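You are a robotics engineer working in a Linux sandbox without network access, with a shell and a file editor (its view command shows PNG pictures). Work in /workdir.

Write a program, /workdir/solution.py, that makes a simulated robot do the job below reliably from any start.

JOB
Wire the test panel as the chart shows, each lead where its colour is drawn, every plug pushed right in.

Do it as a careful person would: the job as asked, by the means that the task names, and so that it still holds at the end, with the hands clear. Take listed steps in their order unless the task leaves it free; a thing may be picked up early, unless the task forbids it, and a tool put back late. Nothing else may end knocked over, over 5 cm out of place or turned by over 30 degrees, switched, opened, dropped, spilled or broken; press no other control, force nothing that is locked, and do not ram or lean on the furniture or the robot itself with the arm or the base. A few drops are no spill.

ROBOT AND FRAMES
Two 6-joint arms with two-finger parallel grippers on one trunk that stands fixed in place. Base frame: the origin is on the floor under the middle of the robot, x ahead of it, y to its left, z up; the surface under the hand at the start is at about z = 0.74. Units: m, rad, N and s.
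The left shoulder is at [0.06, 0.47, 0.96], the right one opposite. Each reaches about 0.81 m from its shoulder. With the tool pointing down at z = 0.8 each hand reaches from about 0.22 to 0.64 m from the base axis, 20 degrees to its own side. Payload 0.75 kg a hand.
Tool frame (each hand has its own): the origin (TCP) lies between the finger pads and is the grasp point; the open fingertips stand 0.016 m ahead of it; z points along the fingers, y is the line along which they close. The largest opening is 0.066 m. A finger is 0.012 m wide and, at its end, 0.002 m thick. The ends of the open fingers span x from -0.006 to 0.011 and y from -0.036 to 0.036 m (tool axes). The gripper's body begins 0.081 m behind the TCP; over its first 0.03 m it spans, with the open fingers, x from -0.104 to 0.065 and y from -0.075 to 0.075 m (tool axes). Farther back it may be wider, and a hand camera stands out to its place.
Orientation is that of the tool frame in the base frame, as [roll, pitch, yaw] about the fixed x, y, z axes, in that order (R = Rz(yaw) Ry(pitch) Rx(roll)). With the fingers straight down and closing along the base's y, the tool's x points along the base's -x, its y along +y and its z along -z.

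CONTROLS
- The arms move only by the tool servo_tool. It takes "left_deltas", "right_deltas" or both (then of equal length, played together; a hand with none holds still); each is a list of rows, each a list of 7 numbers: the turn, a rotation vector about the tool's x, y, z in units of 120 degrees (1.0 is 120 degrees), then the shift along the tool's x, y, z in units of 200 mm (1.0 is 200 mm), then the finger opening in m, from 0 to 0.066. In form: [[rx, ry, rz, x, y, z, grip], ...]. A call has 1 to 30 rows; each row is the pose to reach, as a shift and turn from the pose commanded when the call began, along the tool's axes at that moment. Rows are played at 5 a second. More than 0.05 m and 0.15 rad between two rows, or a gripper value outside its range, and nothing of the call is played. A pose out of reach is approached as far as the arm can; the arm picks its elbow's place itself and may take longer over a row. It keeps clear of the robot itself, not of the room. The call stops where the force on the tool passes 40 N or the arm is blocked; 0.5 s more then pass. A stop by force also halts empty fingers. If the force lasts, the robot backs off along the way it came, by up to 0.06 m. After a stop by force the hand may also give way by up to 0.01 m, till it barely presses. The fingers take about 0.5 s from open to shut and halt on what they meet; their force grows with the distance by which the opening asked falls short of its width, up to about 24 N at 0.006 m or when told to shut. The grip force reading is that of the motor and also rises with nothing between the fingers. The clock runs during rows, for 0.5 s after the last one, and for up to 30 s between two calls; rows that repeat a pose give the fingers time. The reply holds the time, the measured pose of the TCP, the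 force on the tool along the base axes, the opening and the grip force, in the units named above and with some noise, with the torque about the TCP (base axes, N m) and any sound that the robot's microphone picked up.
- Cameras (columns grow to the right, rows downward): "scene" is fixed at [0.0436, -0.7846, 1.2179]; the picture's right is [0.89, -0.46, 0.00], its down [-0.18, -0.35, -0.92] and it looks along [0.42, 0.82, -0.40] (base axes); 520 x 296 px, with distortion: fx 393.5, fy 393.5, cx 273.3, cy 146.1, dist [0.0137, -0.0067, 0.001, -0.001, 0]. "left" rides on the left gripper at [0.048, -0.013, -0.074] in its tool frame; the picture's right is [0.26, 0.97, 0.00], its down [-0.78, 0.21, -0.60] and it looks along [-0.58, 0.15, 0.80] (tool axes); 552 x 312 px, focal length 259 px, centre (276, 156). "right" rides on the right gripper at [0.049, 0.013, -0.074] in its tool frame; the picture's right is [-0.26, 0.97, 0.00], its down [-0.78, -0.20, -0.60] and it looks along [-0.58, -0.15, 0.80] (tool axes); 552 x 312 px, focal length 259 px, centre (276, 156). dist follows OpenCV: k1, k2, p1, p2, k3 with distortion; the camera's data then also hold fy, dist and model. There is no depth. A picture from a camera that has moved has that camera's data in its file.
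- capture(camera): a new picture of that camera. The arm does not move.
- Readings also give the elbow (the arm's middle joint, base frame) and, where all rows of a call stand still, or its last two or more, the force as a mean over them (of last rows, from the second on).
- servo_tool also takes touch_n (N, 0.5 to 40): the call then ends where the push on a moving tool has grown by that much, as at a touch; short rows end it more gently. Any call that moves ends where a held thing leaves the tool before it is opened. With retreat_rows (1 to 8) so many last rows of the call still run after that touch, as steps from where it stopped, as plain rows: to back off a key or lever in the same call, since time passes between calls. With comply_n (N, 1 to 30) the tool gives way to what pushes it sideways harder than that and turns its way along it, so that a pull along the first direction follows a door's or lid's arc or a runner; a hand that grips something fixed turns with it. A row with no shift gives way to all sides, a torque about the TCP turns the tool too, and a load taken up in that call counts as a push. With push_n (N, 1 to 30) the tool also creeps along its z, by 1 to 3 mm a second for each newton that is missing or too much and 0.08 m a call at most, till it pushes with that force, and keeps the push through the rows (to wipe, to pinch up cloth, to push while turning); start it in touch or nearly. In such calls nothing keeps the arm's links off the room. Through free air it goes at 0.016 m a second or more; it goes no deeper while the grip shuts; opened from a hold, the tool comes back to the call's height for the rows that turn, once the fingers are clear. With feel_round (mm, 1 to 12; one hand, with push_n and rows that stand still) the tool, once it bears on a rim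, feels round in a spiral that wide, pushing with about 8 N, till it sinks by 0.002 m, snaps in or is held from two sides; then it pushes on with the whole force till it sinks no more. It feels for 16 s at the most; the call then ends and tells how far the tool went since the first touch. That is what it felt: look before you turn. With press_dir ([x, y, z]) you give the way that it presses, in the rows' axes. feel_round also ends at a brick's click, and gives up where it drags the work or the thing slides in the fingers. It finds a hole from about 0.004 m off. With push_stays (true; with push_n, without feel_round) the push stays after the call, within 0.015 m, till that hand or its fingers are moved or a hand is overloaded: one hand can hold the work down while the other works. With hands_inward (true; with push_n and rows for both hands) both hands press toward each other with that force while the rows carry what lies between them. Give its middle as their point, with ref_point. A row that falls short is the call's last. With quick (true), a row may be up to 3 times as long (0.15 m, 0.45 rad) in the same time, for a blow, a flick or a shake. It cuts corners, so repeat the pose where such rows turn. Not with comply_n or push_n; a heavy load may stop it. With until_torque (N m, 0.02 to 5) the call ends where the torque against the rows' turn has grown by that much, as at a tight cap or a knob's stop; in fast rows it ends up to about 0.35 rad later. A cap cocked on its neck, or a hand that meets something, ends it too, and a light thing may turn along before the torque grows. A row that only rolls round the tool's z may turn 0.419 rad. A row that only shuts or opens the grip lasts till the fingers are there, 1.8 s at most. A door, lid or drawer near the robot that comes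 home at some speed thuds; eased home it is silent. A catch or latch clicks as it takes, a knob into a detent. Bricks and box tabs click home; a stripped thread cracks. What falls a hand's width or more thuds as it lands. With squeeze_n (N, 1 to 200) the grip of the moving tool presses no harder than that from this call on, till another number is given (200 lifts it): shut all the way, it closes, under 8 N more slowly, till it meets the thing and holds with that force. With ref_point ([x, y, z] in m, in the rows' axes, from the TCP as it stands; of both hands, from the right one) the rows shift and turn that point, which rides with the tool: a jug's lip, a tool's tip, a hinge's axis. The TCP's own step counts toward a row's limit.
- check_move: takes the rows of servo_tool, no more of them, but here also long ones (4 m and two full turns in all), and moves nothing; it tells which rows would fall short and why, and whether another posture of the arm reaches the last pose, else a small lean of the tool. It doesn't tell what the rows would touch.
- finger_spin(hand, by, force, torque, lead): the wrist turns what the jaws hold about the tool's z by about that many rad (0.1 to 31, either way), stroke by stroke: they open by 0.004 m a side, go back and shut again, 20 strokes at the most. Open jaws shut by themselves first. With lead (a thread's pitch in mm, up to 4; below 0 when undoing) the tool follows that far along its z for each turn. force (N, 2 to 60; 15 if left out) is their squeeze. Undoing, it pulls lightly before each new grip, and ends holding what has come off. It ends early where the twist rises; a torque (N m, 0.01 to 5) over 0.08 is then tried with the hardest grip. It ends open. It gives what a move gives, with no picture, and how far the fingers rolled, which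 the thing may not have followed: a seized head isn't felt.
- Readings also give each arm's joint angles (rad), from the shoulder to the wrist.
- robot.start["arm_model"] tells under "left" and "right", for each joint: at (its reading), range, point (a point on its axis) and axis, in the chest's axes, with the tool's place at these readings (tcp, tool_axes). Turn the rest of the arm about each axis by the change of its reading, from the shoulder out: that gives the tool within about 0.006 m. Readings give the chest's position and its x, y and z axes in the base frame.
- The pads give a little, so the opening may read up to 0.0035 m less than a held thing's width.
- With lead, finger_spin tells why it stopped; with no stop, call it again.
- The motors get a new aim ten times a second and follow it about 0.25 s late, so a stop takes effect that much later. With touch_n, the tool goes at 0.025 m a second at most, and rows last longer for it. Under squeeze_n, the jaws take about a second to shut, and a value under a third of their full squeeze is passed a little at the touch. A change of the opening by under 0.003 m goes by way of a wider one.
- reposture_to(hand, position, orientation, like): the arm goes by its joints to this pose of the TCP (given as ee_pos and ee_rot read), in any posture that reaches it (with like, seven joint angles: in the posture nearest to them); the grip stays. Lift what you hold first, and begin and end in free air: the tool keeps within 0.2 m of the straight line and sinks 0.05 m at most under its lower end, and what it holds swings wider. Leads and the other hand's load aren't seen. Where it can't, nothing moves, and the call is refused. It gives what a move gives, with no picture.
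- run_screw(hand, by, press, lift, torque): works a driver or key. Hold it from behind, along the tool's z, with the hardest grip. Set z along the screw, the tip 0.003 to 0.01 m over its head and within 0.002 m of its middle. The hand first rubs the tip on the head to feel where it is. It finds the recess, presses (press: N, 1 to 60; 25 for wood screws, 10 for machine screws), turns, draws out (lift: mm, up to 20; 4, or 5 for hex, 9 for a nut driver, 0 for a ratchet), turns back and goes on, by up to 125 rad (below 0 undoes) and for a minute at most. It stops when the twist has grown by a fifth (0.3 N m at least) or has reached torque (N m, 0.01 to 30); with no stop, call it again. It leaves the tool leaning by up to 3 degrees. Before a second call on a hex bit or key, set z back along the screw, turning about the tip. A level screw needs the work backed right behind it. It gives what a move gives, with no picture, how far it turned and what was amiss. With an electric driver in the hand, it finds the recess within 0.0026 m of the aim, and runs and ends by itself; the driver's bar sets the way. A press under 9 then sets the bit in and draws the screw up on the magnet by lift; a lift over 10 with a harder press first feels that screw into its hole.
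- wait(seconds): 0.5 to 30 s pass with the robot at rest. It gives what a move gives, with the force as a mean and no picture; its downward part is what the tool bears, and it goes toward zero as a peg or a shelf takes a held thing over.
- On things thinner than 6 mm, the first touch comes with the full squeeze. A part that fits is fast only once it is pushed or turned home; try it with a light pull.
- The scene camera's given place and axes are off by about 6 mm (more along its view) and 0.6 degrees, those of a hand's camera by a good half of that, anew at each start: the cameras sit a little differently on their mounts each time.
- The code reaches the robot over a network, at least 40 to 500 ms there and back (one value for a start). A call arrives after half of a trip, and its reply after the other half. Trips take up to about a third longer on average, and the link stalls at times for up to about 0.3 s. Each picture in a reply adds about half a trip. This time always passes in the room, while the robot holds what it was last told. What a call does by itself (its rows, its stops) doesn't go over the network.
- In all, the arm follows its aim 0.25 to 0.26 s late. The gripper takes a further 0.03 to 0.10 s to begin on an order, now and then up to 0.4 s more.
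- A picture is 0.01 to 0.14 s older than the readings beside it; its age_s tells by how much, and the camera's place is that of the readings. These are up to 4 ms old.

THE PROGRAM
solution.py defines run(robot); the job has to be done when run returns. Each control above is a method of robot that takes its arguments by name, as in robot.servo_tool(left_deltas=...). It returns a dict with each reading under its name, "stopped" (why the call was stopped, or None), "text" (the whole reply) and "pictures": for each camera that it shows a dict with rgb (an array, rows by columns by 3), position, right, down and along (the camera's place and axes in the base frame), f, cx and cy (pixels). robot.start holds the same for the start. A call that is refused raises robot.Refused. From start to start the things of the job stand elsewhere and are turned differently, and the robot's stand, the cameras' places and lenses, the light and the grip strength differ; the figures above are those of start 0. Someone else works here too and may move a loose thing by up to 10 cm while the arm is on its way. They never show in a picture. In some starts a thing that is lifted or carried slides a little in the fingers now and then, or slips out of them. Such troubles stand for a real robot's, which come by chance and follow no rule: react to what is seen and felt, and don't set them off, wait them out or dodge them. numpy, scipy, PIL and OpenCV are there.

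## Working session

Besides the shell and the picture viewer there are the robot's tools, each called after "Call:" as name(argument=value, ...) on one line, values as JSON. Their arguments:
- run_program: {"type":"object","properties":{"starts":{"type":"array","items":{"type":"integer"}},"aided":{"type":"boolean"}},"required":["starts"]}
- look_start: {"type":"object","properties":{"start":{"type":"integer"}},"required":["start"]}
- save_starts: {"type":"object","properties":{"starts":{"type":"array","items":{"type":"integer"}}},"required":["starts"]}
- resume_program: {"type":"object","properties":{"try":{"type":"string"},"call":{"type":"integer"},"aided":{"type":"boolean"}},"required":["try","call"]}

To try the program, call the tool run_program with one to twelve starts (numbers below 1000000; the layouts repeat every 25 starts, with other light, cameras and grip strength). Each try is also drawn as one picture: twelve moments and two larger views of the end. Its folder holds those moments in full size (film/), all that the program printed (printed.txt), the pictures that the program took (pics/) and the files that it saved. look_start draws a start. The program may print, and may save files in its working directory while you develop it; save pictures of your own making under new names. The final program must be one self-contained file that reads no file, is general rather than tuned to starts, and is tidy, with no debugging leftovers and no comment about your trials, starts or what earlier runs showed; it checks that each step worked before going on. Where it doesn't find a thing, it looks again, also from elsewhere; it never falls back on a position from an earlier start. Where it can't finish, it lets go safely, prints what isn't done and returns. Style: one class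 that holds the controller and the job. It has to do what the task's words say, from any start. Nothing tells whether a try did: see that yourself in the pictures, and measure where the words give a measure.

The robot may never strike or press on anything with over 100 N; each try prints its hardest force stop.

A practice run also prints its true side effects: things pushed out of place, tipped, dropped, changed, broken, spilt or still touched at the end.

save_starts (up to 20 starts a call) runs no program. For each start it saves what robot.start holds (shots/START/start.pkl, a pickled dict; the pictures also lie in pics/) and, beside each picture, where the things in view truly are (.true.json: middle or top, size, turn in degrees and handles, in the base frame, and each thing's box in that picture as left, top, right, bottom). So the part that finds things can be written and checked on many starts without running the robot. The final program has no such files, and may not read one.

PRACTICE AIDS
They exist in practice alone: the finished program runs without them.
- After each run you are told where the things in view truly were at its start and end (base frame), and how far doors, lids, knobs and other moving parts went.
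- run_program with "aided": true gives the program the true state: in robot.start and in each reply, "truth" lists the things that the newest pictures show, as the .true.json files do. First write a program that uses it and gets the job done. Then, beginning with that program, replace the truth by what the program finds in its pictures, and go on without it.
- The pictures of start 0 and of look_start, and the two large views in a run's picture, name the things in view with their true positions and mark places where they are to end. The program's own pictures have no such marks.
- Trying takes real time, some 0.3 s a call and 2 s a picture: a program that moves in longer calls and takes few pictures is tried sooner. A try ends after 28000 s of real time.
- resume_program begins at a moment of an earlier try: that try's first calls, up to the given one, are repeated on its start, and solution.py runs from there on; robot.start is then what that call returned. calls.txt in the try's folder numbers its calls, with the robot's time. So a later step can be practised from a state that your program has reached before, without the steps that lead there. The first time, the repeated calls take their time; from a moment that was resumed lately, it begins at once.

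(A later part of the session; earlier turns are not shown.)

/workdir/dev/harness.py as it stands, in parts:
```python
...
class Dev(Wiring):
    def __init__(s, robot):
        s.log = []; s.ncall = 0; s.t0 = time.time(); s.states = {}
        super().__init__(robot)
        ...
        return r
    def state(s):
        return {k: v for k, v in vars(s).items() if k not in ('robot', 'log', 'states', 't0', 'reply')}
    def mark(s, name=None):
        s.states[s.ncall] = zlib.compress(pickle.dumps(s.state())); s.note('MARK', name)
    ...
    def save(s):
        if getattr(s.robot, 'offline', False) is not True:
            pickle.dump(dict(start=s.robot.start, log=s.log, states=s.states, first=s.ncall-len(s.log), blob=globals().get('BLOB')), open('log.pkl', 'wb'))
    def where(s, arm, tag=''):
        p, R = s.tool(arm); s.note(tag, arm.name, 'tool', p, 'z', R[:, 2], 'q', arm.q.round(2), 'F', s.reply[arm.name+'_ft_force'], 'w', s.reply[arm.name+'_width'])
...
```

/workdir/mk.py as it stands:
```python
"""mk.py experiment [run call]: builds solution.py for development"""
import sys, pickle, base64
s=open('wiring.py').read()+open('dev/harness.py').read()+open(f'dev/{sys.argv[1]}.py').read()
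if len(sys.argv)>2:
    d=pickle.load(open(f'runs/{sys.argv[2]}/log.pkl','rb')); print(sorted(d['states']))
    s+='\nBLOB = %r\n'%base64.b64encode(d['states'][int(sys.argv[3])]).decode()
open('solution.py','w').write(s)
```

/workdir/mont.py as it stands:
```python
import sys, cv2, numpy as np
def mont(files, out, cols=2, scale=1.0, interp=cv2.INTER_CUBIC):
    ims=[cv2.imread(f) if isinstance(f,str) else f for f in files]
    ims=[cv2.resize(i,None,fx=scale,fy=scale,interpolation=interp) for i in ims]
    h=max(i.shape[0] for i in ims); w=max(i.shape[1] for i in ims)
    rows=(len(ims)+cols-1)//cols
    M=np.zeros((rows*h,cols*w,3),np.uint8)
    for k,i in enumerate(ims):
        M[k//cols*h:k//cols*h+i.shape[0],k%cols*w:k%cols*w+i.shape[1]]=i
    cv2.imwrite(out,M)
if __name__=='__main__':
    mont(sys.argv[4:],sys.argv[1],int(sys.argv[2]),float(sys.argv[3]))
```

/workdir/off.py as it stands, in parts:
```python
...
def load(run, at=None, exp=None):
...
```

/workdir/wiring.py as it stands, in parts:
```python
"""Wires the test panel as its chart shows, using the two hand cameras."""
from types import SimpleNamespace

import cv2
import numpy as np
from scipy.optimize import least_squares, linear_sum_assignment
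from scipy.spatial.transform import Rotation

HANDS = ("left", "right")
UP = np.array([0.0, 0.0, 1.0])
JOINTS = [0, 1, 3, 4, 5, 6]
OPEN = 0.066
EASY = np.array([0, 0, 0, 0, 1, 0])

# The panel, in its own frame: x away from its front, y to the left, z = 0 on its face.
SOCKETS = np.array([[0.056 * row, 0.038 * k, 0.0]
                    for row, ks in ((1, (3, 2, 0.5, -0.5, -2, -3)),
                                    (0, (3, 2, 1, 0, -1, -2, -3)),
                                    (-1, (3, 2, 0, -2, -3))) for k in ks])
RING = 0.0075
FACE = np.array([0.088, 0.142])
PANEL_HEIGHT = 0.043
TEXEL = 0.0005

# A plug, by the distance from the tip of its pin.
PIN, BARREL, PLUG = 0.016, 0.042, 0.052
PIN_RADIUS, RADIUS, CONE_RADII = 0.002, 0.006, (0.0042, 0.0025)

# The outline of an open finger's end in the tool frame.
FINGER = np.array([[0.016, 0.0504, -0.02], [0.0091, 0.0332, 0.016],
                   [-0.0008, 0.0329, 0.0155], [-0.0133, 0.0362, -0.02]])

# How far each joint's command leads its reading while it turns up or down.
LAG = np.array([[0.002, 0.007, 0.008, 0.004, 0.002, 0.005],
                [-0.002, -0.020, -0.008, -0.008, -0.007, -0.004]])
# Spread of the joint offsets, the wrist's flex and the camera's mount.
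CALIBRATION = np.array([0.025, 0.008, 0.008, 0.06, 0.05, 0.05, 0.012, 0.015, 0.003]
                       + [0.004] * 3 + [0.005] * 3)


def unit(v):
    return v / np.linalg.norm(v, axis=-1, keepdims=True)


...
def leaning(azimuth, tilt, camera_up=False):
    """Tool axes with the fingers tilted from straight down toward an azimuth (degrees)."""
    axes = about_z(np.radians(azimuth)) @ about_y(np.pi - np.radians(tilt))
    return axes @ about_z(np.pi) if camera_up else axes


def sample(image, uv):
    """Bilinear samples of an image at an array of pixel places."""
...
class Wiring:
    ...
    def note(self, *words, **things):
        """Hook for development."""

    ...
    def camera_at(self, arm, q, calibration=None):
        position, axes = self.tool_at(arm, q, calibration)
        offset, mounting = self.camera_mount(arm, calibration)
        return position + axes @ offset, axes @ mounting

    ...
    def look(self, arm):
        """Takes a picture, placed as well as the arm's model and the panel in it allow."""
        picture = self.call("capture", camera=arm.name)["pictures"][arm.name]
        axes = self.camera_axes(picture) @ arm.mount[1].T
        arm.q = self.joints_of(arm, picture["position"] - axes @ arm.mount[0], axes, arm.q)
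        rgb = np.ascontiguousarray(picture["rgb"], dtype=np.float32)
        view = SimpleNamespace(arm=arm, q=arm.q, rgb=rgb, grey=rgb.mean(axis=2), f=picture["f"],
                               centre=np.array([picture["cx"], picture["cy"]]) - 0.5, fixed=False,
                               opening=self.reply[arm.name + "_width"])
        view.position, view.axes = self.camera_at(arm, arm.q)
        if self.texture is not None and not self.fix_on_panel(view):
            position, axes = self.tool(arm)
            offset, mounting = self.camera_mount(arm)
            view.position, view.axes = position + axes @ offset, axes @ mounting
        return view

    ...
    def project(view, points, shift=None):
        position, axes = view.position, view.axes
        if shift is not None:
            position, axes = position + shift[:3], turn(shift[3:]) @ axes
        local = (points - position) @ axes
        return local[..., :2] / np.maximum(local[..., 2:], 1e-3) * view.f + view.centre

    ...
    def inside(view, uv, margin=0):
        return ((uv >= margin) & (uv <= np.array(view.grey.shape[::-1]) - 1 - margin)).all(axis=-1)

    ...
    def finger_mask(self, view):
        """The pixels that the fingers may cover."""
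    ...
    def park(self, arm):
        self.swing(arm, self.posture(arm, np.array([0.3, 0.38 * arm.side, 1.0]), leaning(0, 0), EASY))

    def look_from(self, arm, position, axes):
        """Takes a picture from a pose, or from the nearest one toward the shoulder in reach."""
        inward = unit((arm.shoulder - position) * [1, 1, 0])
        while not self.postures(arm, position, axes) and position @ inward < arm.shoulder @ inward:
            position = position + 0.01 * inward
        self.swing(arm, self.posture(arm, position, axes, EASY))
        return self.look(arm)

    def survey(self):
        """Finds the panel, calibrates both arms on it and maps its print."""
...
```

View /workdir/v/a.png

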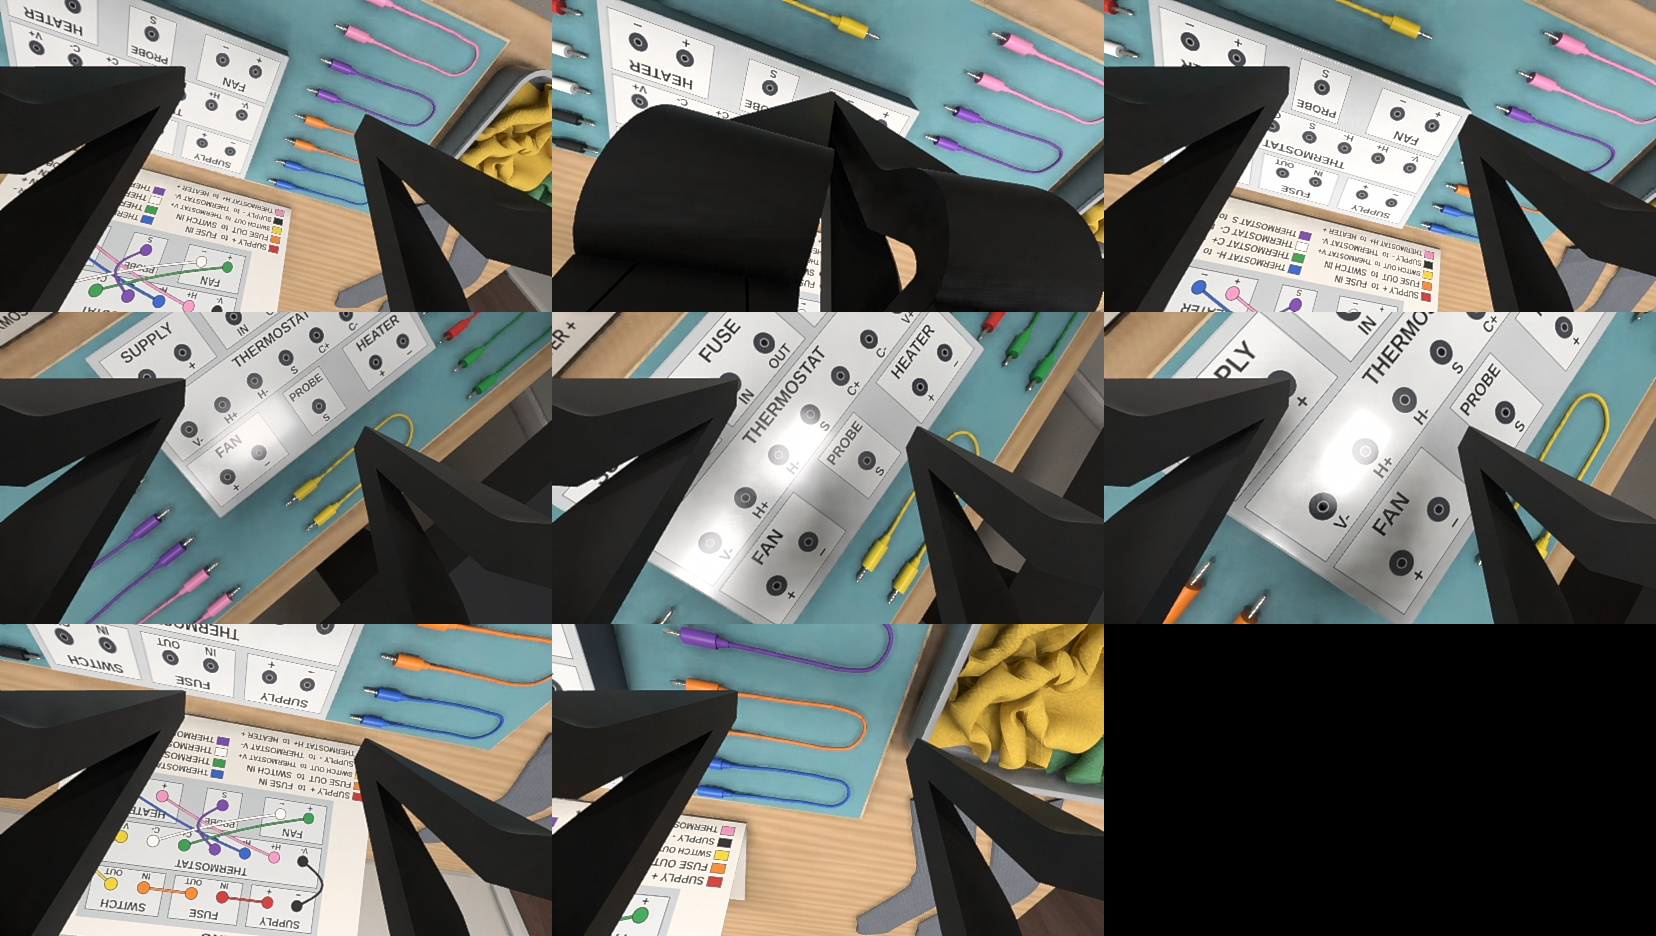

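```bash
cd /workdir && python - <<'E'
s=open('wiring.py').read()
s=s.replace('''PIN_RADIUS, RADIUS, CONE_RADII = 0.002, 0.006, (0.0042, 0.0025)
''','''RADIUS = 0.006
MIDDLE = (PIN + BARREL) / 2
# Points of its outline: distance from the tip, radius, angle round the axis, end (or 0), weight.
OUTLINE = np.array(
    [[s, r, side * np.pi / 2, 0, weight] for side in (-1, 1) for s, r, weight in
     [(s, RADIUS, 1.0) for s in np.linspace(PIN + 0.002, BARREL - 0.002, 8)]
     + [(s, 0.0021, 0.4) for s in (0.005, 0.009, 0.013)]
     + [(BARREL + 0.01 * s, 0.004 - 0.0016 * s, 0.6) for s in (0.25, 0.55, 0.85)]]
    + [[s, RADIUS - 0.0002, angle, end, 1.0] for s, end in ((PIN, -1), (BARREL, 1))
       for angle in (-1.05, -0.85, -0.65, 0.65, 0.85, 1.05)]
    + [[PIN, RADIUS - 0.0002, angle, -1, 0.7] for angle in (-0.45, 0.45)])
''')
s+='''
    # ---------------------------------------------------------------------- plugs

    def outline(self, view, tip, axis):
        """Pixels, outward normals and weights of the outline of plugs (the axis points rearward)."""
        along, radius, angle, end, weight = OUTLINE.T
        tip, axis = tip[..., None, :], axis[..., None, :]
        ahead = ((view.position - tip) * axis).sum(axis=-1)
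        toward = view.position - tip - ahead[..., None] * axis
        distance = np.linalg.norm(toward, axis=-1)
        toward = toward / distance[..., None]
        aside = np.cross(axis, toward)
        angle = np.where(end == 0, np.sign(angle) * np.arccos(np.minimum(radius / distance, 1)),
                         np.where(end * (ahead - along) > 0, np.pi - angle, angle))[..., None]
        radial = np.cos(angle) * toward + np.sin(angle) * aside
        points = tip + along[:, None] * axis + radius[:, None] * radial
        tangent = np.where(end[:, None] == 0, axis, np.cross(axis, radial))
        uv = self.project(view, points)
        normals = unit((self.project(view, points + 1e-4 * tangent) - uv)[..., ::-1] * [1, -1] + 1e-9)
        outward = uv - self.project(view, tip + np.clip(along - end, PIN + 0.008, BARREL - 0.008)[:, None] * axis)
        outward = np.where(end[:, None] == 0, self.project(view, points + 1e-4 * radial) - uv, outward)
        normals *= np.sign((normals * outward).sum(axis=-1, keepdims=True))
        past = np.clip(along, PIN, BARREL) - along
        hidden = (past * (ahead - along) > 0) & (np.abs(past) * distance < RADIUS * np.abs(ahead - along))
        return uv, normals, weight * ~hidden * self.inside(view, uv, 2)

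    def outline_score(self, view, tip, axis, reach=1.5):
        """How much of such an outline the picture shows, from 0 to 1."""
        uv, normals, weights = self.outline(view, tip, axis)
        step = np.linalg.norm(sample(view.smooth, uv + reach * normals)
                              - sample(view.smooth, uv - reach * normals), axis=-1)
        return (weights * step / (step + 25)).sum(axis=-1) / OUTLINE[:, 4].sum()

    def fit_plug(self, views, tip, axis, spread):
        """Moves a guessed plug onto the edges in pictures.

        The spread is that of the barrel's middle and of the axis, as a 6 x 6 matrix.
        """
        start = np.r_[tip + MIDDLE * axis, axis]
        prior = np.linalg.inv(spread + 1e-12 * np.eye(6))
        prior[3:, 3:] += 1e4 * np.outer(axis, axis)
        state, steps = start.copy(), np.arange(-6, 6.01, 0.5)
        for softness in (3.0, 2.0, 1.5, 1.0, 0.8, 0.6, 0.6):
            trials = state + np.vstack([np.zeros(6), 1e-5 * np.eye(6)])
            axes = unit(trials[:, 3:])
            information, pull, support = prior.copy(), prior @ (start - state), []
            for view in views:
                uv, normals, weights = self.outline(view, trials[:, :3] - MIDDLE * axes, axes)
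                jacobian = ((uv[1:] - uv[0]) * normals[0]).sum(axis=-1).T / 1e-5
                profile = sample(view.smooth, uv[0, :, None] + steps[:, None] * normals[0, :, None])
                slope = np.linalg.norm(profile[:, 2:] - profile[:, :-2], axis=-1)
                peak = (slope[:, 1:-1] >= slope[:, 2:]) & (slope[:, 1:-1] >= slope[:, :-2])
                merit = peak * np.sqrt(slope[:, 1:-1]) * np.exp(-0.25 * (steps[2:-2] / softness) ** 2)
                best = merit.argmax(axis=1)
                a, b, c = (slope[np.arange(len(best)), best + k] for k in range(3))
                gaps = steps[best + 2] + np.clip(0.25 * (c - a) / (2 * b - a - c + 1e-6), -0.25, 0.25)
                sure = weights[0] * b ** 2 / (b ** 2 + 50) / (1 + (gaps / softness) ** 2) ** 2
                information += jacobian.T * sure @ jacobian / softness ** 2
                pull += jacobian.T @ (sure * gaps) / softness ** 2
                support.append(sure.sum() / OUTLINE[:, 4].sum())
            state += np.linalg.solve(information, pull)
        axis = unit(state[3:])
        return SimpleNamespace(tip=state[:3] - MIDDLE * axis, middle=state[:3], axis=axis,
                               support=np.array(support), spread=np.linalg.inv(information))

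    def plug_colour(self, view, tip, axis):
        """The median colour of the barrel."""
        aside = unit(np.cross(axis, view.position - tip))
        points = (tip + np.linspace(PIN + 0.004, BARREL - 0.004, 7)[:, None, None] * axis
                  + np.linspace(-0.004, 0.004, 5)[:, None] * aside)
        return np.median(sample(view.rgb, self.project(view, points)).reshape(-1, 3), axis=0)

    def lying_plugs(self, view, level, centre, half=0.2):
        """Finds the plugs that lie flat on a level surface."""
        offsets = np.arange(-half, half, 0.0015)
        grid = np.stack(np.meshgrid(centre[0] + offsets, centre[1] + offsets, [level + RADIUS]), -1)[:, :, 0]
        uv = self.project(view, grid)
        flat = cv2.GaussianBlur(sample(view.smooth, uv), (0, 0), 0.7)
        sight = view.position - grid
        free = (self.inside(view, uv, 3) & (sample(self.finger_mask(view).astype(np.float32), uv) == 0)
                & (sight[..., 2] > 0.4 * np.linalg.norm(sight, axis=2)))
        x, y = np.meshgrid(*[np.arange(-12, 13) * 0.0015] * 2)
        best, turns = np.zeros(free.shape), np.zeros(free.shape)
        for angle in np.arange(0, np.pi, np.pi / 16):
            u, v = x * np.cos(angle) + y * np.sin(angle), y * np.cos(angle) - x * np.sin(angle)
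            bands = [((np.abs(u - a) < 0.0055) & (np.abs(v - b) < 0.0016)).astype(np.float32)
                     for a in (-0.006, 0.006) for b in (-0.009, -0.003, 0.003, 0.009)]
            c = [cv2.filter2D(flat, -1, band / band.sum()) for band in bands]
            edge = np.min([np.linalg.norm(c[a] - c[b], axis=2) for a, b in ((0, 1), (2, 3), (4, 5), (6, 7))], axis=0)
            edge = np.minimum(edge, np.min([np.linalg.norm(c[a] - c[b], axis=2) for a, b in ((0, 2), (1, 3), (4, 6), (5, 7))], axis=0))
            edge -= 0.5 * (np.linalg.norm(c[1] - c[5], axis=2) + np.linalg.norm(c[2] - c[6], axis=2))
            turns, best = np.where(edge > best, angle, turns), np.maximum(edge, best)
        best = (best * free).astype(np.float32)
        peaks = np.argwhere((best == cv2.dilate(best, np.ones((11, 11)))) & (best > 12))
        plugs = []
        for i, j in sorted(peaks, key=lambda peak: -best[tuple(peak)])[:30]:
            angles, slides = np.meshgrid(turns[i, j] + np.add.outer([0, np.pi], [-0.1, 0, 0.1]),
                                         np.arange(-0.008, 0.0081, 0.001))
            axes = np.stack([np.cos(angles), np.sin(angles), 0 * angles], axis=-1).reshape(-1, 3)
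            tips = grid[i, j] + (slides.reshape(-1, 1) - MIDDLE) * axes
            pick = self.outline_score(view, tips, axes).argmax()
            plug = self.fit_plug([view], tips[pick], axes[pick],
                                 np.diag([0.003, 0.003, 0.0003, 0.1, 0.1, 0.01]) ** 2)
            plug.colour = self.plug_colour(view, plug.tip, plug.axis)
            plug.edge = best[i, j]
            if plug.support[0] > 0.45 and all(np.linalg.norm(plug.middle - other.middle) > 0.01 for other in plugs):
                plugs.append(plug)
        return plugs
'''
s=s.replace('''        view.position, view.axes = self.camera_at(arm, arm.q)
        if self.texture''','''        view.smooth = cv2.GaussianBlur(rgb, (0, 0), 0.7)
        view.position, view.axes = self.camera_at(arm, arm.q)
        if self.texture''')
open('wiring.py','w').write(s)
E
cat > dev/e6.py <<'E'
def experiment(d):
    d.survey(); d.mark('surveyed')
    for arm in d.arms.values():
        for off, az, tilt, up in (((-0.10, 0.16, 0.13), 90, 30, True), ((0.03, 0.16, 0.13), 90, 30, True), ((-0.04, 0.15, 0.15), 90, 0, False)):
            v = d.look_from(arm, d.panel[:3] + np.array(off)*[1, arm.side, 1], leaning(-arm.side*az, tilt, up))
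            for p in d.lying_plugs(v, d.panel[2]-PANEL_HEIGHT, v.position): d.note(p.middle, p.axis, p.support, p.edge, p.colour)
        d.look_from(arm, d.panel[:3] + np.array([-0.04, 0.05*arm.side, 0.18]), leaning(0, 25))
        d.look_from(arm, d.panel[:3] + np.array([-0.06, 0.06*arm.side, 0.17]), leaning(-20*arm.side, 40))
        d.park(arm)
    d.mark('end')
E
python mk.py e6
```

```text
(no output)
```

Call:
run_program(starts=[0,21,7])

```text
start 0: the program ran to its end; ended at 168 s after 47 calls; force stops 0; side effects: none; picture: runs/011_start0/film.png
truly, at the start (base frame, m): red test lead middle [0.37, -0.336, 0.754]; red test plug middle [0.35, -0.24, 0.757], turned -97.0 degrees; red test plug middle [0.39, -0.24, 0.757], turned -86.0 degrees; orange test lead middle [0.45, 0.276, 0.754]; orange test plug middle [0.43, 0.18, 0.757], turned -96.0 degrees; orange test plug middle [0.47, 0.18, 0.757], turned -84.0 degrees; yellow test lead middle [0.292, -0.066, 0.754]; yellow test plug middle [0.272, 0.03, 0.757], turned -72.0 degrees; yellow test plug middle [0.312, 0.03, 0.757], turned -106.0 degrees; black test lead middle [0.53, -0.336, 0.754]; black test plug middle [0.51, -0.24, 0.757], turned -106.0 degrees; black test plug middle [0.55, -0.24, 0.757], turned -57.0 degrees; pink test lead middle [0.29, 0.276, 0.754]; pink test plug middle [0.27, 0.18, 0.757], turned -116.0 degrees; pink test plug middle [0.31, 0.18, 0.757], turned -57.0 degrees; blue test lead middle [0.53, 0.276, 0.754]
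truly, at the end (base frame, m): red test lead middle [0.37, -0.336, 0.754]; red test plug middle [0.35, -0.24, 0.757], turned -97.0 degrees; red test plug middle [0.39, -0.24, 0.757], turned -86.0 degrees; orange test lead middle [0.45, 0.276, 0.754]; yellow test lead middle [0.292, -0.066, 0.754]; yellow test plug middle [0.272, 0.03, 0.757], turned -72.0 degrees; yellow test plug middle [0.312, 0.03, 0.757], turned -106.0 degrees; black test lead middle [0.53, -0.336, 0.754]; black test plug middle [0.51, -0.24, 0.757], turned -106.0 degrees; black test plug middle [0.55, -0.24, 0.757], turned -57.0 degrees; pink test lead middle [0.29, 0.276, 0.754]; pink test plug middle [0.27, 0.18, 0.757], turned -116.0 degrees; pink test plug middle [0.31, 0.18, 0.757], turned -57.0 degrees; blue test lead middle [0.53, 0.276, 0.754]; blue test plug middle [0.55, 0.18, 0.757], turned -58.0 degrees; green test lead middle [0.29, -0.336, 0.754]
10 11 12 15 16]
  20    33    25 glance right [ 0  1  2  3  4  5  6  7  8  9 10 11 12]
  22    38    28 glance right [ 1  4  5  9 10 11 12 14 15 16 17]
  24    40    30 glance right None
  25    45    35 calibrated [0.4418 -0.0266 0.793 0.0158] 0.2391 1.548
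  25    45    36 MARK surveyed
  27    51    40 fix left 9 9 [0.4353 0.5255 0.3699] [-0.1052 0.1433 -0.0551] 0.09964
  27    51    54 [0.3134 0.0273 0.7561] [-0.0127 0.9999 -0.0005] [0.5039] 140.9 [225 198.1 51.6]
  27    51    54 [0.3089 0.186 0.756] [-0.0093 1 0.0005] [0.4949] 118.5 [210.1 129.2 164.6]
  27    51    54 [0.2683 0.1854 0.756] [-0.0007 1 0.0006] [0.5496] 97.99 [214.4 130.5 166.5]
  27    51    54 [0.3895 0.1876 0.756] [0.0026 1 0.0004] [0.5617] 51.39 [111.6 68.5 154.2]
  27    51    54 [0.3493 0.1872 0.756] [-0.0043 1 0.0003] [0.5088] 44.64 [98.6 62 140.3]
  29    65    60 fix left 19 19 [0.7503 0.2827 -0.5942] [-0.06 0.168 -0.0736] 0.1419
  29    65    75 [0.4694 0.1884 0.756] [-0.0071 1 0.0004] [0.707] 126.4 [248.1 138.4 57]
  29    65    75 [0.429 0.1879 0.756] [-0.0078 1 0.0005] [0.6917] 119.4 [245.6 135.2 54.5]
  31    83    83 fix left 64 64 [-0.018 0.6578 -0.6038] [-0.1014 -0.0164 -0.0337] 0.1291
  33    99   105 fix left 17 17 [-0.4418 -0.0044 -0.4478] [-0.1105 -0.0994 0.0275] 0.1536
  35   101   106 fix left 9 9 [-0.0476 0.3286 -0.101] [-0.1421 0.0476 -0.0373] 0.05007
  38   109   112 fix right 12 12 [1.113 -0.6665 0.3213] [-0.1501 0.0395 -0.1052] 0.1066
  38   109   128 [0.3965 -0.242 0.756] [0.0219 -0.9998 -0.0002] [0.6645] 83.38 [155.9 50.9 47.9]
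  38   109   128 [0.3562 -0.2425 0.756] [0.0144 -0.9999 -0.0001] [0.726] 76.51 [166.3 51.1 46.8]
  38   109   128 [0.4183 -0.1295 0.756] [-0.0065 1 0.0006] [0.4649] 41.1 [181.2 179.8 179.4]
  40   123   134 fix right 20 20 [0.3896 -0.8002 -0.3751] [-0.002 -0.059 -0.0999] 0.2163
  40   123   154 [0.4761 -0.2406 0.756] [0.0145 -0.9999 -0.0002] [0.7684] 157.2 [219 215.3 211.2]
  40   123   154 [0.4357 -0.241 0.756] [0.0212 -0.9998 -0.0002] [0.704] 135.5 [201 199 193.6]
  40   123   154 [0.3956 -0.2415 0.756] [0.0071 -1 -0.0003] [0.6721] 90.09 [175.6 58.2 56.1]
  40   123   154 [0.5165 -0.2395 0.756] [0.0116 -0.9999 0] [0.6745] 73.92 [41.9 42.4 43]
  42   143   162 fix right 60 60 [-0.7397 1.062 0.716] [-0.2747 -0.2307 -0.0351] 0.1608
  44   162   189 fix right 17 17 [-0.7073 -0.009 -0.6571] [0.0949 -0.2212 0.0775] 0.06053
  46   164   191 fix right 12 12 [-0.5249 -0.5768 -0.2059] [0.0254 0.0075 0.1798] 0.03257
  47   168   193 MARK end

start 21: the program ran to its end; ended at 171 s after 48 calls; force stops 0; side effects: none; picture: runs/011_start21/film.png
truly, at the start (base frame, m): red test lead middle [0.42, -0.236, 0.754]; red test plug middle [0.4, -0.14, 0.757], turned -97.0 degrees; red test plug middle [0.44, -0.14, 0.757], turned -86.0 degrees; orange test lead middle [0.5, 0.376, 0.754]; orange test plug middle [0.48, 0.28, 0.757], turned -96.0 degrees; orange test plug middle [0.52, 0.28, 0.757], turned -84.0 degrees; yellow test lead middle [0.342, 0.034, 0.754]; yellow test plug middle [0.322, 0.13, 0.757], turned -72.0 degrees; yellow test plug middle [0.362, 0.13, 0.757], turned -106.0 degrees; black test lead middle [0.58, -0.236, 0.754]; black test plug middle [0.56, -0.14, 0.757], turned -106.0 degrees; black test plug middle [0.6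, -0.14, 0.757], turned -57.0 degrees; pink test lead middle [0.34, 0.376, 0.754]; pink test plug middle [0.32, 0.28, 0.757], turned -116.0 degrees; pink test plug middle [0.36, 0.28, 0.757], turned -57.0 degrees; blue test lead middle [0.58, 0.376, 0.754]
truly, at the end (base frame, m): red test lead middle [0.42, -0.236, 0.754]; red test plug middle [0.4, -0.14, 0.757], turned -97.0 degrees; red test plug middle [0.44, -0.14, 0.757], turned -86.0 degrees; orange test lead middle [0.5, 0.376, 0.754]; orange test plug middle [0.48, 0.28, 0.757], turned -96.0 degrees; orange test plug middle [0.52, 0.28, 0.757], turned -84.0 degrees; yellow test lead middle [0.342, 0.034, 0.754]; yellow test plug middle [0.322, 0.13, 0.757], turned -72.0 degrees; yellow test plug middle [0.362, 0.13, 0.757], turned -106.0 degrees; black test lead middle [0.58, -0.236, 0.754]; black test plug middle [0.56, -0.14, 0.757], turned -106.0 degrees; black test plug middle [0.6, -0.14, 0.757], turned -57.0 degrees; pink test lead middle [0.34, 0.376, 0.754]; pink test plug middle [0.32, 0.28, 0.757], turned -116.0 degrees; pink test plug middle [0.36, 0.28, 0.757], turned -57.0 degrees; blue test lead middle [0.58, 0.376, 0.754]
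d
  27    53    44 fix left 13 13 [2.3 -0.2 -0.6] [0.1728 0.3251 -0.1104] 0.09457
  27    53    59 [0.3214 0.1237 0.7568] [0.0053 -1 0.0001] [0.5563] 145.4 [243.3 212 50.1]
  27    53    59 [0.3619 0.1232 0.7568] [0.0077 1 -0.0002] [0.4605] 145.1 [238.6 205.6 45.5]
  27    53    59 [0.3616 0.2818 0.7568] [0.0095 1 0.0004] [0.5433] 121.3 [228.1 139.2 165.5]
  27    53    59 [0.3211 0.2822 0.7568] [0.0211 0.9998 0.0004] [0.4644] 103.5 [233.8 141.4 167.8]
  27    53    59 [0.442 0.2815 0.7568] [0.0158 0.9999 0.0004] [0.6487] 55.34 [127.9 76.6 158.2]
  27    53    59 [0.4019 0.2819 0.7568] [0.0078 1 0.0002] [0.5872] 51.28 [113.7 69.8 145.4]
  29    67    65 fix left 20 20 [1.262 -0.4388 -0.85] [-0.0109 0.151 -0.0401] 0.1056
  29    67    80 [0.4815 0.2807 0.7568] [-0.0066 1 0.0004] [0.5185] 119.6 [230.6 123.2 42.9]
  29    67    80 [0.5218 0.2798 0.7568] [0.0085 1 0.0005] [0.6366] 107.8 [221 117.8 40.2]
  31    86    87 fix left 65 65 [0.7 2 -0.8] [-0.3199 0.0236 -0.0942] 0.09886
  31    86   102 [0.6022 0.1545 0.7568] [0.0804 0.9968 -0.0004] [0.4661] 85.08 [245.7 245.6 230.6]
  31    86   102 [0.6042 0.0637 0.7569] [0.0173 -0.9999 0.0004] [0.5023] 39.94 [241.2 240.3 224.8]
  33   101   111 fix left 14 14 [-0.167 -0.0801 -0.8274] [-0.2451 -0.1489 0.04] 0.08298
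  35   104   112 fix left 12 12 [-0.0477 -0.0416 -0.1494] [-0.3586 -0.0327 0.0521] 0.05838
  38   111   116 fix right 11 11 [0.8043 -0.9392 -0.7073] [0.0548 0.2246 -0.189] 0.135
  38   111   133 [0.397 -0.1469 0.7569] [-0.0158 -0.9999 -0.0004] [0.7679] 90.12 [176.2 53.5 45.5]
  38   111   133 [0.4372 -0.1475 0.7569] [-0.0071 -1 -0.0004] [0.7429] 84.29 [163 53.4 45.3]
  40   125   139 fix right 21 21 [1.5 -0.6 0.3] [0.1985 0.2781 0.0012] 0.1864
  40   125   159 [0.5168 -0.1492 0.7568] [-0.0065 -1 0.0001] [0.7702] 151.5 [199.3 198.3 184.9]
  40   125   159 [0.4764 -0.1485 0.7568] [-0.0074 -1 -0.0002] [0.654] 118.9 [189.8 189.3 175.2]
  40   125   159 [0.4362 -0.1476 0.7568] [-0.022 -0.9998 -0.0002] [0.6145] 84.89 [165.6 50.9 43.8]
  40   125   159 [0.5572 -0.149 0.7569] [-0.014 -0.9999 -0.0002] [0.7147] 72.47 [35.8 36.9 35.1]
  43   147   167 fix right 60 60 [0.2815 0.9183 1.075] [-0.3311 0.1283 0.0064] 0.1122
  43   147   185 [0.5995 -0.032 0.7569] [0.0322 -0.9995 -0.0007] [0.4802] 46.39 [206.9 210.7 200.4]
  45   165   194 fix right 17 18 [0.1726 0.1195 -0.3288] [0.0362 -0.0368 0.1355] 0.1624
  47   167   195 fix right 8 8 [-0.4408 -0.4492 -0.385] [0.0159 0.1255 0.1923] 0.03148
  48   171   197 MARK end

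start 7: the program ran to its end; ended at 172 s after 47 calls; force stops 0; side effects: none; picture: runs/011_start7/film.png
truly, at the start (base frame, m): red test lead middle [0.37, -0.336, 0.754]; red test plug middle [0.35, -0.24, 0.757], turned -97.0 degrees; red test plug middle [0.39, -0.24, 0.757], turned -86.0 degrees; orange test lead middle [0.45, 0.276, 0.754]; orange test plug middle [0.43, 0.18, 0.757], turned -96.0 degrees; orange test plug middle [0.47, 0.18, 0.757], turned -84.0 degrees; yellow test lead middle [0.292, -0.066, 0.754]; yellow test plug middle [0.272, 0.03, 0.757], turned -72.0 degrees; yellow test plug middle [0.312, 0.03, 0.757], turned -106.0 degrees; black test lead middle [0.53, -0.336, 0.754]; black test plug middle [0.51, -0.24, 0.757], turned -106.0 degrees; black test plug middle [0.55, -0.24, 0.757], turned -57.0 degrees; pink test lead middle [0.29, 0.276, 0.754]; pink test plug middle [0.27, 0.18, 0.757], turned -116.0 degrees; pink test plug middle [0.31, 0.18, 0.757], turned -57.0 degrees; blue test lead middle [0.53, 0.276, 0.754]
truly, at the end (base frame, m): red test lead middle [0.37, -0.336, 0.754]; red test plug middle [0.35, -0.24, 0.757], turned -97.0 degrees; red test plug middle [0.39, -0.24, 0.757], turned -86.0 degrees; yellow test lead middle [0.292, -0.066, 0.754]; yellow test plug middle [0.272, 0.03, 0.757], turned -72.0 degrees; yellow test plug middle [0.312, 0.03, 0.757], turned -106.0 degrees; black test lead middle [0.53, -0.336, 0.754]; black test plug middle [0.51, -0.24, 0.757], turned -106.0 degrees; black test plug middle [0.55, -0.24, 0.757], turned -57.0 degrees; pink test lead middle [0.29, 0.276, 0.754]; pink test plug middle [0.27, 0.18, 0.757], turned -116.0 degrees; pink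 test plug middle [0.31, 0.18, 0.757], turned -57.0 degrees; blue test lead middle [0.53, 0.276, 0.754]; blue test plug middle [0.51, 0.18, 0.757], turned -116.0 degrees; blue test plug middle [0.55, 0.18, 0.757], turned -58.0 degrees; green test lead middle [0.29, -0.336, 0.754]
46    40 calibrated [0.4432 -0.0323 0.7928 -0.0012] 0.2065 1.455
  25    46    41 MARK surveyed
  27    54    46 fix left 11 11 [0.5812 0.4722 -0.4485] [0.0954 0.067 -0.0853] 0.07493
  27    54    61 [0.2756 0.024 0.7558] [0.0054 -1 0] [0.5126] 120.3 [227.4 193.6 46]
  27    54    61 [0.3141 0.1827 0.7558] [-0.0066 1 0.0004] [0.5384] 103 [204.5 122.4 146.5]
  27    54    61 [0.2733 0.1826 0.7558] [0.0264 0.9997 0.0003] [0.5374] 95.18 [203.8 121.8 147.8]
  27    54    61 [0.3544 0.1831 0.7558] [0.0044 1 0.0004] [0.5394] 42.02 [100.2 59.5 127.8]
  29    68    68 fix left 17 17 [0.7403 -0.3133 -0.5833] [-0.0004 0.0688 -0.0444] 0.1007
  29    68    82 [0.434 0.1822 0.7558] [-0.0018 1 0.0004] [0.579] 104.3 [204.4 107.8 38.9]
  29    68    82 [0.4743 0.1823 0.7558] [0.0023 1 0.0004] [0.6704] 102.7 [201.3 105.2 37.4]
  31    86    90 fix left 58 58 [1.267 0.923 -0.1803] [-0.1476 0.1711 -0.097] 0.09494
  31    86   105 [0.5555 0.0584 0.7558] [-0.0128 0.9999 0.0004] [0.5061] 64.59 [202.2 198 188.9]
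  31    86   105 [0.5453 0.0605 0.7558] [-0.0005 -1 -0.0001] [0.4789] 63.79 [193 188.1 182.4]
  33   102   111 fix left 16 16 [-0.3941 0.8743 -0.2715] [-0.2666 -0.0865 -0.1122] 0.0727
  35   104   113 fix left 13 13 [-0.3976 0.857 -0.2012] [-0.2027 -0.0277 -0.1641] 0.04972
  38   112   117 fix right 11 11 [0.8937 -1.143 -0.3196] [-0.0444 -0.0001 -0.0064] 0.1069
  38   112   134 [0.3537 -0.2463 0.7558] [0.0093 -1 -0.0005] [0.6479] 96.82 [189.6 56.7 48.7]
  38   112   134 [0.394 -0.2463 0.7558] [0.0068 -1 -0.0005] [0.7135] 90.39 [176.1 56 48.2]
  38   112   134 [0.3136 -0.2456 0.7558] [-0.0241 -0.9997 -0.0003] [0.5016] 42.87 [58.6 147 71.5]
  40   127   140 fix right 20 20 [1.061 -0.5416 -0.2118] [0.0516 0.0013 0.0211] 0.1176
  40   127   158 [0.4738 -0.2468 0.7558] [0.0078 -1 -0] [0.677] 171.2 [222.9 213.1 199]
  40   127   158 [0.4334 -0.2468 0.7558] [-0.0035 -1 0.0002] [0.7313] 135.7 [202.1 195.6 181.6]
  40   127   158 [0.393 -0.2463 0.7558] [-0.0076 -1 -0.0004] [0.5014] 98.38 [181.5 53.4 46.3]
  40   127   158 [0.5141 -0.2462 0.7558] [0.0027 -1 -0.0002] [0.7526] 72.67 [40.3 39 37.5]
  42   147   166 fix right 61 61 [-0.2909 0.5707 0.0084] [-0.2629 -0.1143 -0.0202] 0.1029
  42   147   186 [0.5549 -0.1316 0.7558] [0.0422 -0.9991 -0.0006] [0.5017] 65.28 [187.9 185.9 177.8]
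  44   166   195 fix right 15 15 [-0.3486 -0.0884 0.2043] [0.2214 -0.1246 0.0878] 0.07511
  46   168   196 fix right 7 7 [-0.2968 -0.0216 0.157] [0.1847 0.043 0.1562] 0.03281
  47   171   198 MARK end
```

```bash
cd /workdir && P=runs/011_start7/pics; python mont.py v/a.png 3 1.0 $P/027_left.png $P/029_left.png $P/031_left.png $P/033_left.png $P/035_left.png $P/038_right.png $P/040_right.png $P/042_right.png $P/044_right.png $P/046_right.png
cat > dev/t1.py <<'E'
import sys; sys.path.insert(0,'/workdir')
from off import *
import pickle, cProfile, pstats
views={}
for run in ('011_start0','011_start7','011_start21'):
    d,G=load(run,25,'e6')
    d.note=lambda *a,**k:None
    vs=[]; look=d.look
    def lk(arm):
        v=look(arm); vs.append(v); return v
    d.look=lk
    d.survey=lambda:None; lp=d.lying_plugs; d.lying_plugs=lambda *a:[]
    G['experiment'](d)
    views[run]=(d.panel,vs)
pickle.dump(views,open('v/views11.pkl','wb'))
cProfile.run('lp(vs[0],d.panel[2]-.043,vs[0].position)','/tmp/p'); pstats.Stats('/tmp/p').sort_stats('tottime').print_stats(6)
E
python dev/t1.py
```

```text
[ WARN:0@0.018] global loadsave.cpp:275 findDecoder imread_('runs/011_start7/pics/027_left.png'): can't open/read file: check file path/integrity
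[ WARN:0@0.018] global loadsave.cpp:275 findDecoder imread_('runs/011_start7/pics/029_left.png'): can't open/read file: check file path/integrity
[ WARN:0@0.018] global loadsave.cpp:275 findDecoder imread_('runs/011_start7/pics/031_left.png'): can't open/read file: check file path/integrity
[ WARN:0@0.018] global loadsave.cpp:275 findDecoder imread_('runs/011_start7/pics/033_left.png'): can't open/read file: check file path/integrity
[ WARN:0@0.029] global loadsave.cpp:275 findDecoder imread_('runs/011_start7/pics/038_right.png'): can't open/read file: check file path/integrity
[ WARN:0@0.029] global loadsave.cpp:275 findDecoder imread_('runs/011_start7/pics/040_right.png'): can't open/read file: check file path/integrity
[ WARN:0@0.029] global loadsave.cpp:275 findDecoder imread_('runs/011_start7/pics/042_right.png'): can't open/read file: check file path/integrity
[ WARN:0@0.029] global loadsave.cpp:275 findDecoder imread_('runs/011_start7/pics/044_right.png'): can't open/read file: check file path/integrity
[ WARN:0@0.029] global loadsave.cpp:275 findDecoder imread_('runs/011_start7/pics/046_right.png'): can't open/read file: check file path/integrity
Traceback (most recent call last):
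  File "/workdir/mont.py", line 12, in <module>
    mont(sys.argv[4:],sys.argv[1],int(sys.argv[2]),float(sys.argv[3]))
    ~~~~^^^^^^^^^^^^^^^^^^^^^^^^^^^^^^^^^^^^^^^^^^^^^^^^^^^^^^^^^^^^^^
  File "/workdir/mont.py", line 4, in mont
    ims=[cv2.resize(i,None,fx=scale,fy=scale,interpolation=interp) for i in ims]
         ~~~~~~~~~~^^^^^^^^^^^^^^^^^^^^^^^^^^^^^^^^^^^^^^^^^^^^^^^
cv2.error: OpenCV(4.12.0) /io/opencv/modules/imgproc/src/resize.cpp:4208: error: (-215:Assertion failed) !ssize.empty() in function 'resize'

Traceback (most recent call last):
  File "/workdir/dev/t1.py", line 13, in <module>
    G['experiment'](d)
    ~~~~~~~~~~~~~~~^^^
  File "dev/e6.py", line 2, in experiment
    d.survey(); d.mark('surveyed')
                ~~~~~~^^^^^^^^^^^^
  File "dev/harness.py", line 29, in mark
    s.states[s.ncall] = zlib.compress(pickle.dumps(s.state())); s.note('MARK', name)
                                      ~~~~~~~~~~~~^^^^^^^^^^^
_pickle.PicklingError: Can't pickle <function <lambda> at 0x7f3d6936b060>: attribute lookup <lambda> on __main__ failed
```

View /workdir/v/a.png

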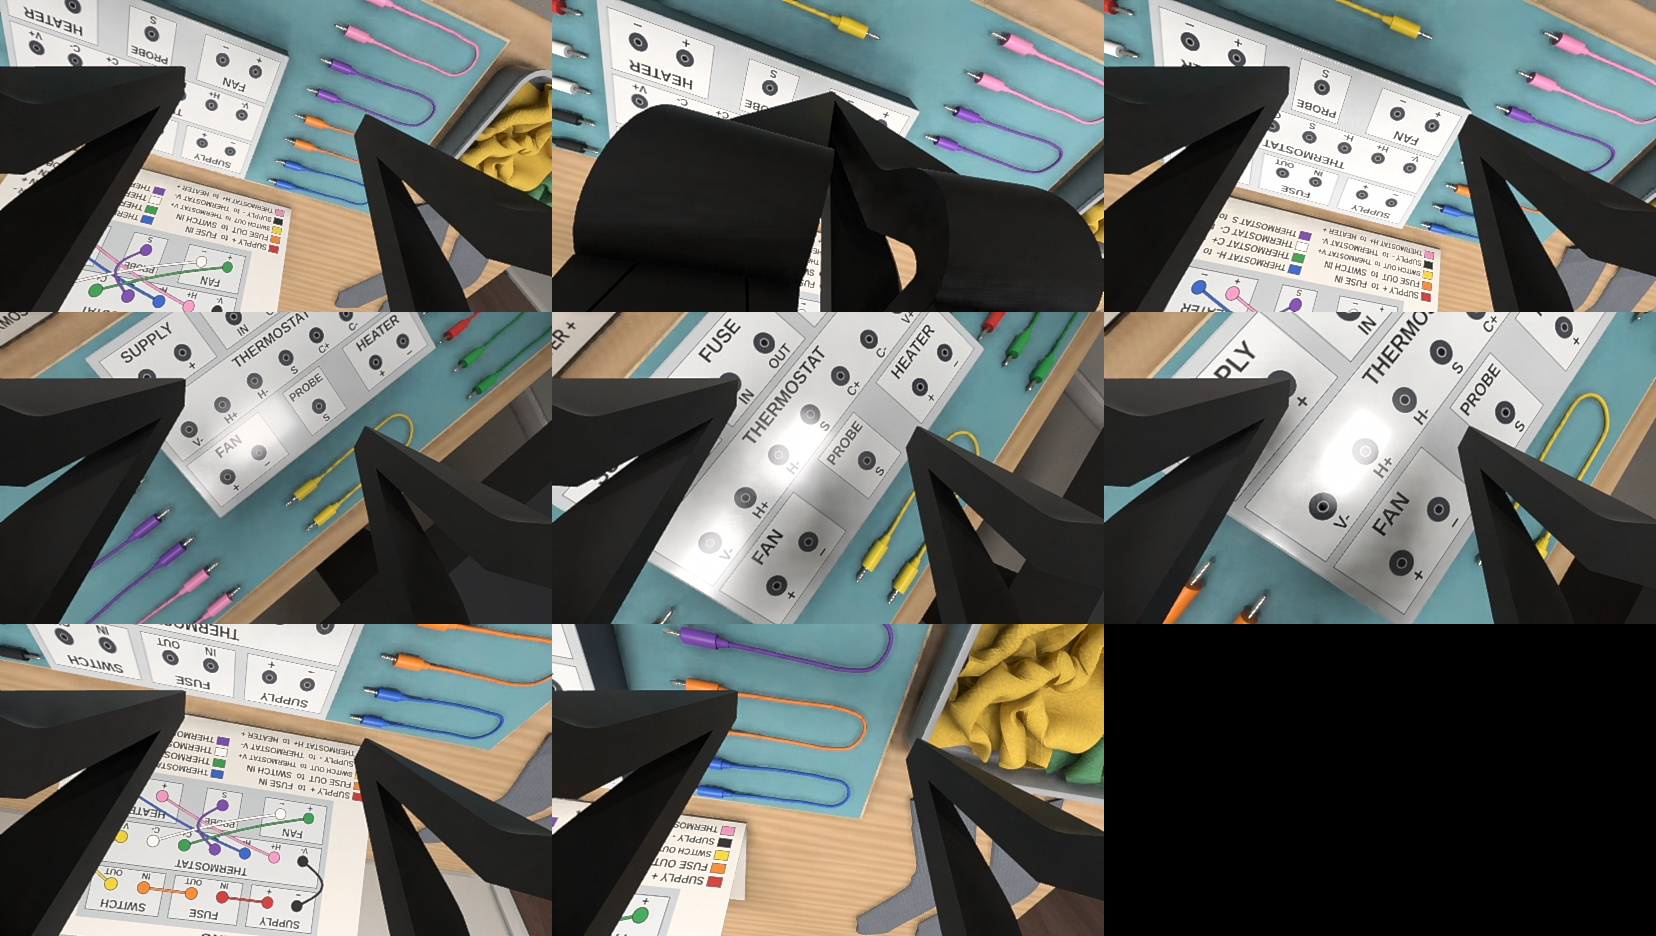

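```bash
cd /workdir && python - <<'E'
s=open('dev/harness.py').read()
s=s.replace("s.log = []; s.ncall = 0;","s.log = []; s.meta = {}; s.ncall = 0;")
s=s.replace("('robot', 'log', 'states', 't0', 'reply')}","('robot', 'log', 'meta', 'states', 't0', 'reply') and not callable(v)}")
s=s.replace("states=s.states,","states=s.states, meta=s.meta,")
s=s.replace("    def state(s):","""    def look(s, arm, *a, **k):
        v = super().look(arm, *a, **k)
        s.meta[s.ncall] = {k: copy.deepcopy(x) for k, x in vars(v).items() if k not in ('rgb', 'grey', 'smooth')}; v.number = s.ncall
        return v
    def state(s):""")
s+='''
cv2.setNumThreads(1)
'''
open('dev/harness.py','w').write(s)
s=open('off.py').read()
s+='''
from types import SimpleNamespace
from mont import mont
_L={}
def log(run):
    if run not in _L: _L[run]=pickle.load(open(f'/workdir/runs/{run}/log.pkl','rb'))
    return _L[run]
def pic(run,n):
    L=log(run); p=list(L['log'][n-1-L['first']][2]['pictures'].values())[0]
    return cv2.imdecode(np.frombuffer(p['rgb'],np.uint8),1)
def captures(run):
    L=log(run); return [(i+1+L['first'],e[1]['camera']) for i,e in enumerate(L['log']) if e[0]=='capture']
def view(run,n):
    v=SimpleNamespace(**log(run)['meta'][n]); v.rgb=np.ascontiguousarray(pic(run,n)[...,::-1],dtype=np.float32); v.grey=v.rgb.mean(2); v.smooth=cv2.GaussianBlur(v.rgb,(0,0),0.7); v.number=n
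    return v
def show(run,ns,cols=3,scale=1.0,out='/workdir/v/a.png'):
    ims=[]
    for n in ns:
        im=pic(run,n).copy(); cv2.putText(im,str(n),(4,16),0,0.55,(0,255,255),2); ims.append(im)
    mont(ims,out,cols,scale)
def draw_plug(d,v,p,half=None,scale=4,gamma=1.0):
    uv,n,w=d.outline(v,p.tip,p.axis); c=d.project(v,p.tip+0.026*p.axis)
    half=half or int(0.034*v.f/np.linalg.norm(p.tip-v.position))
    M=np.array([[scale,0,(half-c[0])*scale],[0,scale,(half-c[1])*scale]]); s=2*half*scale
    im=cv2.warpAffine((255*(v.rgb[...,::-1]/255)**gamma).astype(np.uint8),M,(s,s),flags=cv2.INTER_CUBIC)
    for q,k in zip(uv,w): cv2.circle(im,tuple(np.round(M@np.r_[q,1]).astype(int).tolist()),2,(255,0,255) if k>0 else (0,255,255),-1)
    cv2.circle(im,tuple(np.round(M@np.r_[d.project(v,p.tip),1]).astype(int).tolist()),2,(0,0,255),-1)
    return im
if __name__=='__main__':
    run=sys.argv[1]
    if len(sys.argv)==2: print(captures(run))
    else:
        ns=[]
        for a in sys.argv[4:]:
            if '-' in a:
                lo,hi=map(int,a.split('-')); ns+=[n for n,c in captures(run) if lo<=n<=hi]
            else: ns.append(int(a))
        show(run,ns,int(sys.argv[2]),float(sys.argv[3]))
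'''
open('off.py','w').write(s)
E
cat > dev/t1.py <<'E'
import sys; sys.path.insert(0,'/workdir')
from off import *
import pickle, cProfile, pstats
views={}
for run in ('011_start0','011_start7','011_start21'):
    d,G=load(run,25,'e6')
    d.note=lambda *a,**k:None
    vs=[]; look=d.look
    def lk(arm):
        v=look(arm); vs.append(v); return v
    d.look=lk
    d.survey=lambda:None; lp=d.lying_plugs; d.lying_plugs=lambda *a:[]
    try: G['experiment'](d)
    except Done as e: print(e)
    views[run]=(d.panel,vs)
pickle.dump(views,open('v/views11.pkl','wb'))
cProfile.run('lp(vs[0],d.panel[2]-.043,vs[0].position)','/tmp/p'); pstats.Stats('/tmp/p').sort_stats('tottime').print_stats(6)
E
python dev/t1.py && python off.py 011_start7 3 1.0 27-44
```

```text
Mon Dec 21 19:24:56 2026    /tmp/p

         99830 function calls in 12.727 seconds

   Ordered by: internal time
   List reduced from 177 to 6 due to restriction <6>

   ncalls  tottime  percall  cumtime  percall filename:lineno(function)
      128   11.888    0.093   11.888    0.093 {filter2D}
     3084    0.282    0.000    0.282    0.000 {method 'reduce' of 'numpy.ufunc' objects}
      240    0.111    0.000    0.281    0.001 wiring.py:662(outline)
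      995    0.065    0.000    0.065    0.000 wiring.py:313(project)
        1    0.063    0.063   12.726   12.726 wiring.py:731(lying_plugs)
       30    0.053    0.002    0.340    0.011 wiring.py:692(fit_plug)
```

```bash
cd /workdir && cat > dev/t2.py <<'E'
import sys; sys.path.insert(0,'/workdir')
from off import *
d,G=load('011_start0',25)
V=pickle.load(open('v/views11.pkl','rb'))
panel,vs=V['011_start0']
ims=[]
for k,m,a in ((1,[0.4694,0.1884,0.756],1),(1,[0.429,0.1879,0.756],1),(6,[0.4761,-0.2406,0.756],-1),(6,[0.5165,-0.2395,0.756],-1),(5,[0.3562,-0.2425,0.756],-1),(0,[0.3089,0.186,0.756],1)):
    ax=np.array([0,a,0.]); p=d.fit_plug([vs[k]],np.array(m)-G['MIDDLE']*ax,ax,np.diag([0.003, 0.003, 0.0003, 0.1, 0.1, 0.01]) ** 2)
    ims.append(draw_plug(d,vs[k],p,60,4)); print(p.middle,p.support)
mont(ims,'v/b.png',3,1)
E
python dev/t2.py
```

```text
[0.4694 0.1884 0.756 ] [0.6819]
[0.429  0.1879 0.756 ] [0.6853]
[ 0.4761 -0.2406  0.756 ] [0.7582]
[ 0.5165 -0.2395  0.756 ] [0.667]
[ 0.3562 -0.2425  0.756 ] [0.7374]
[0.309 0.186 0.756] [0.4891]
```

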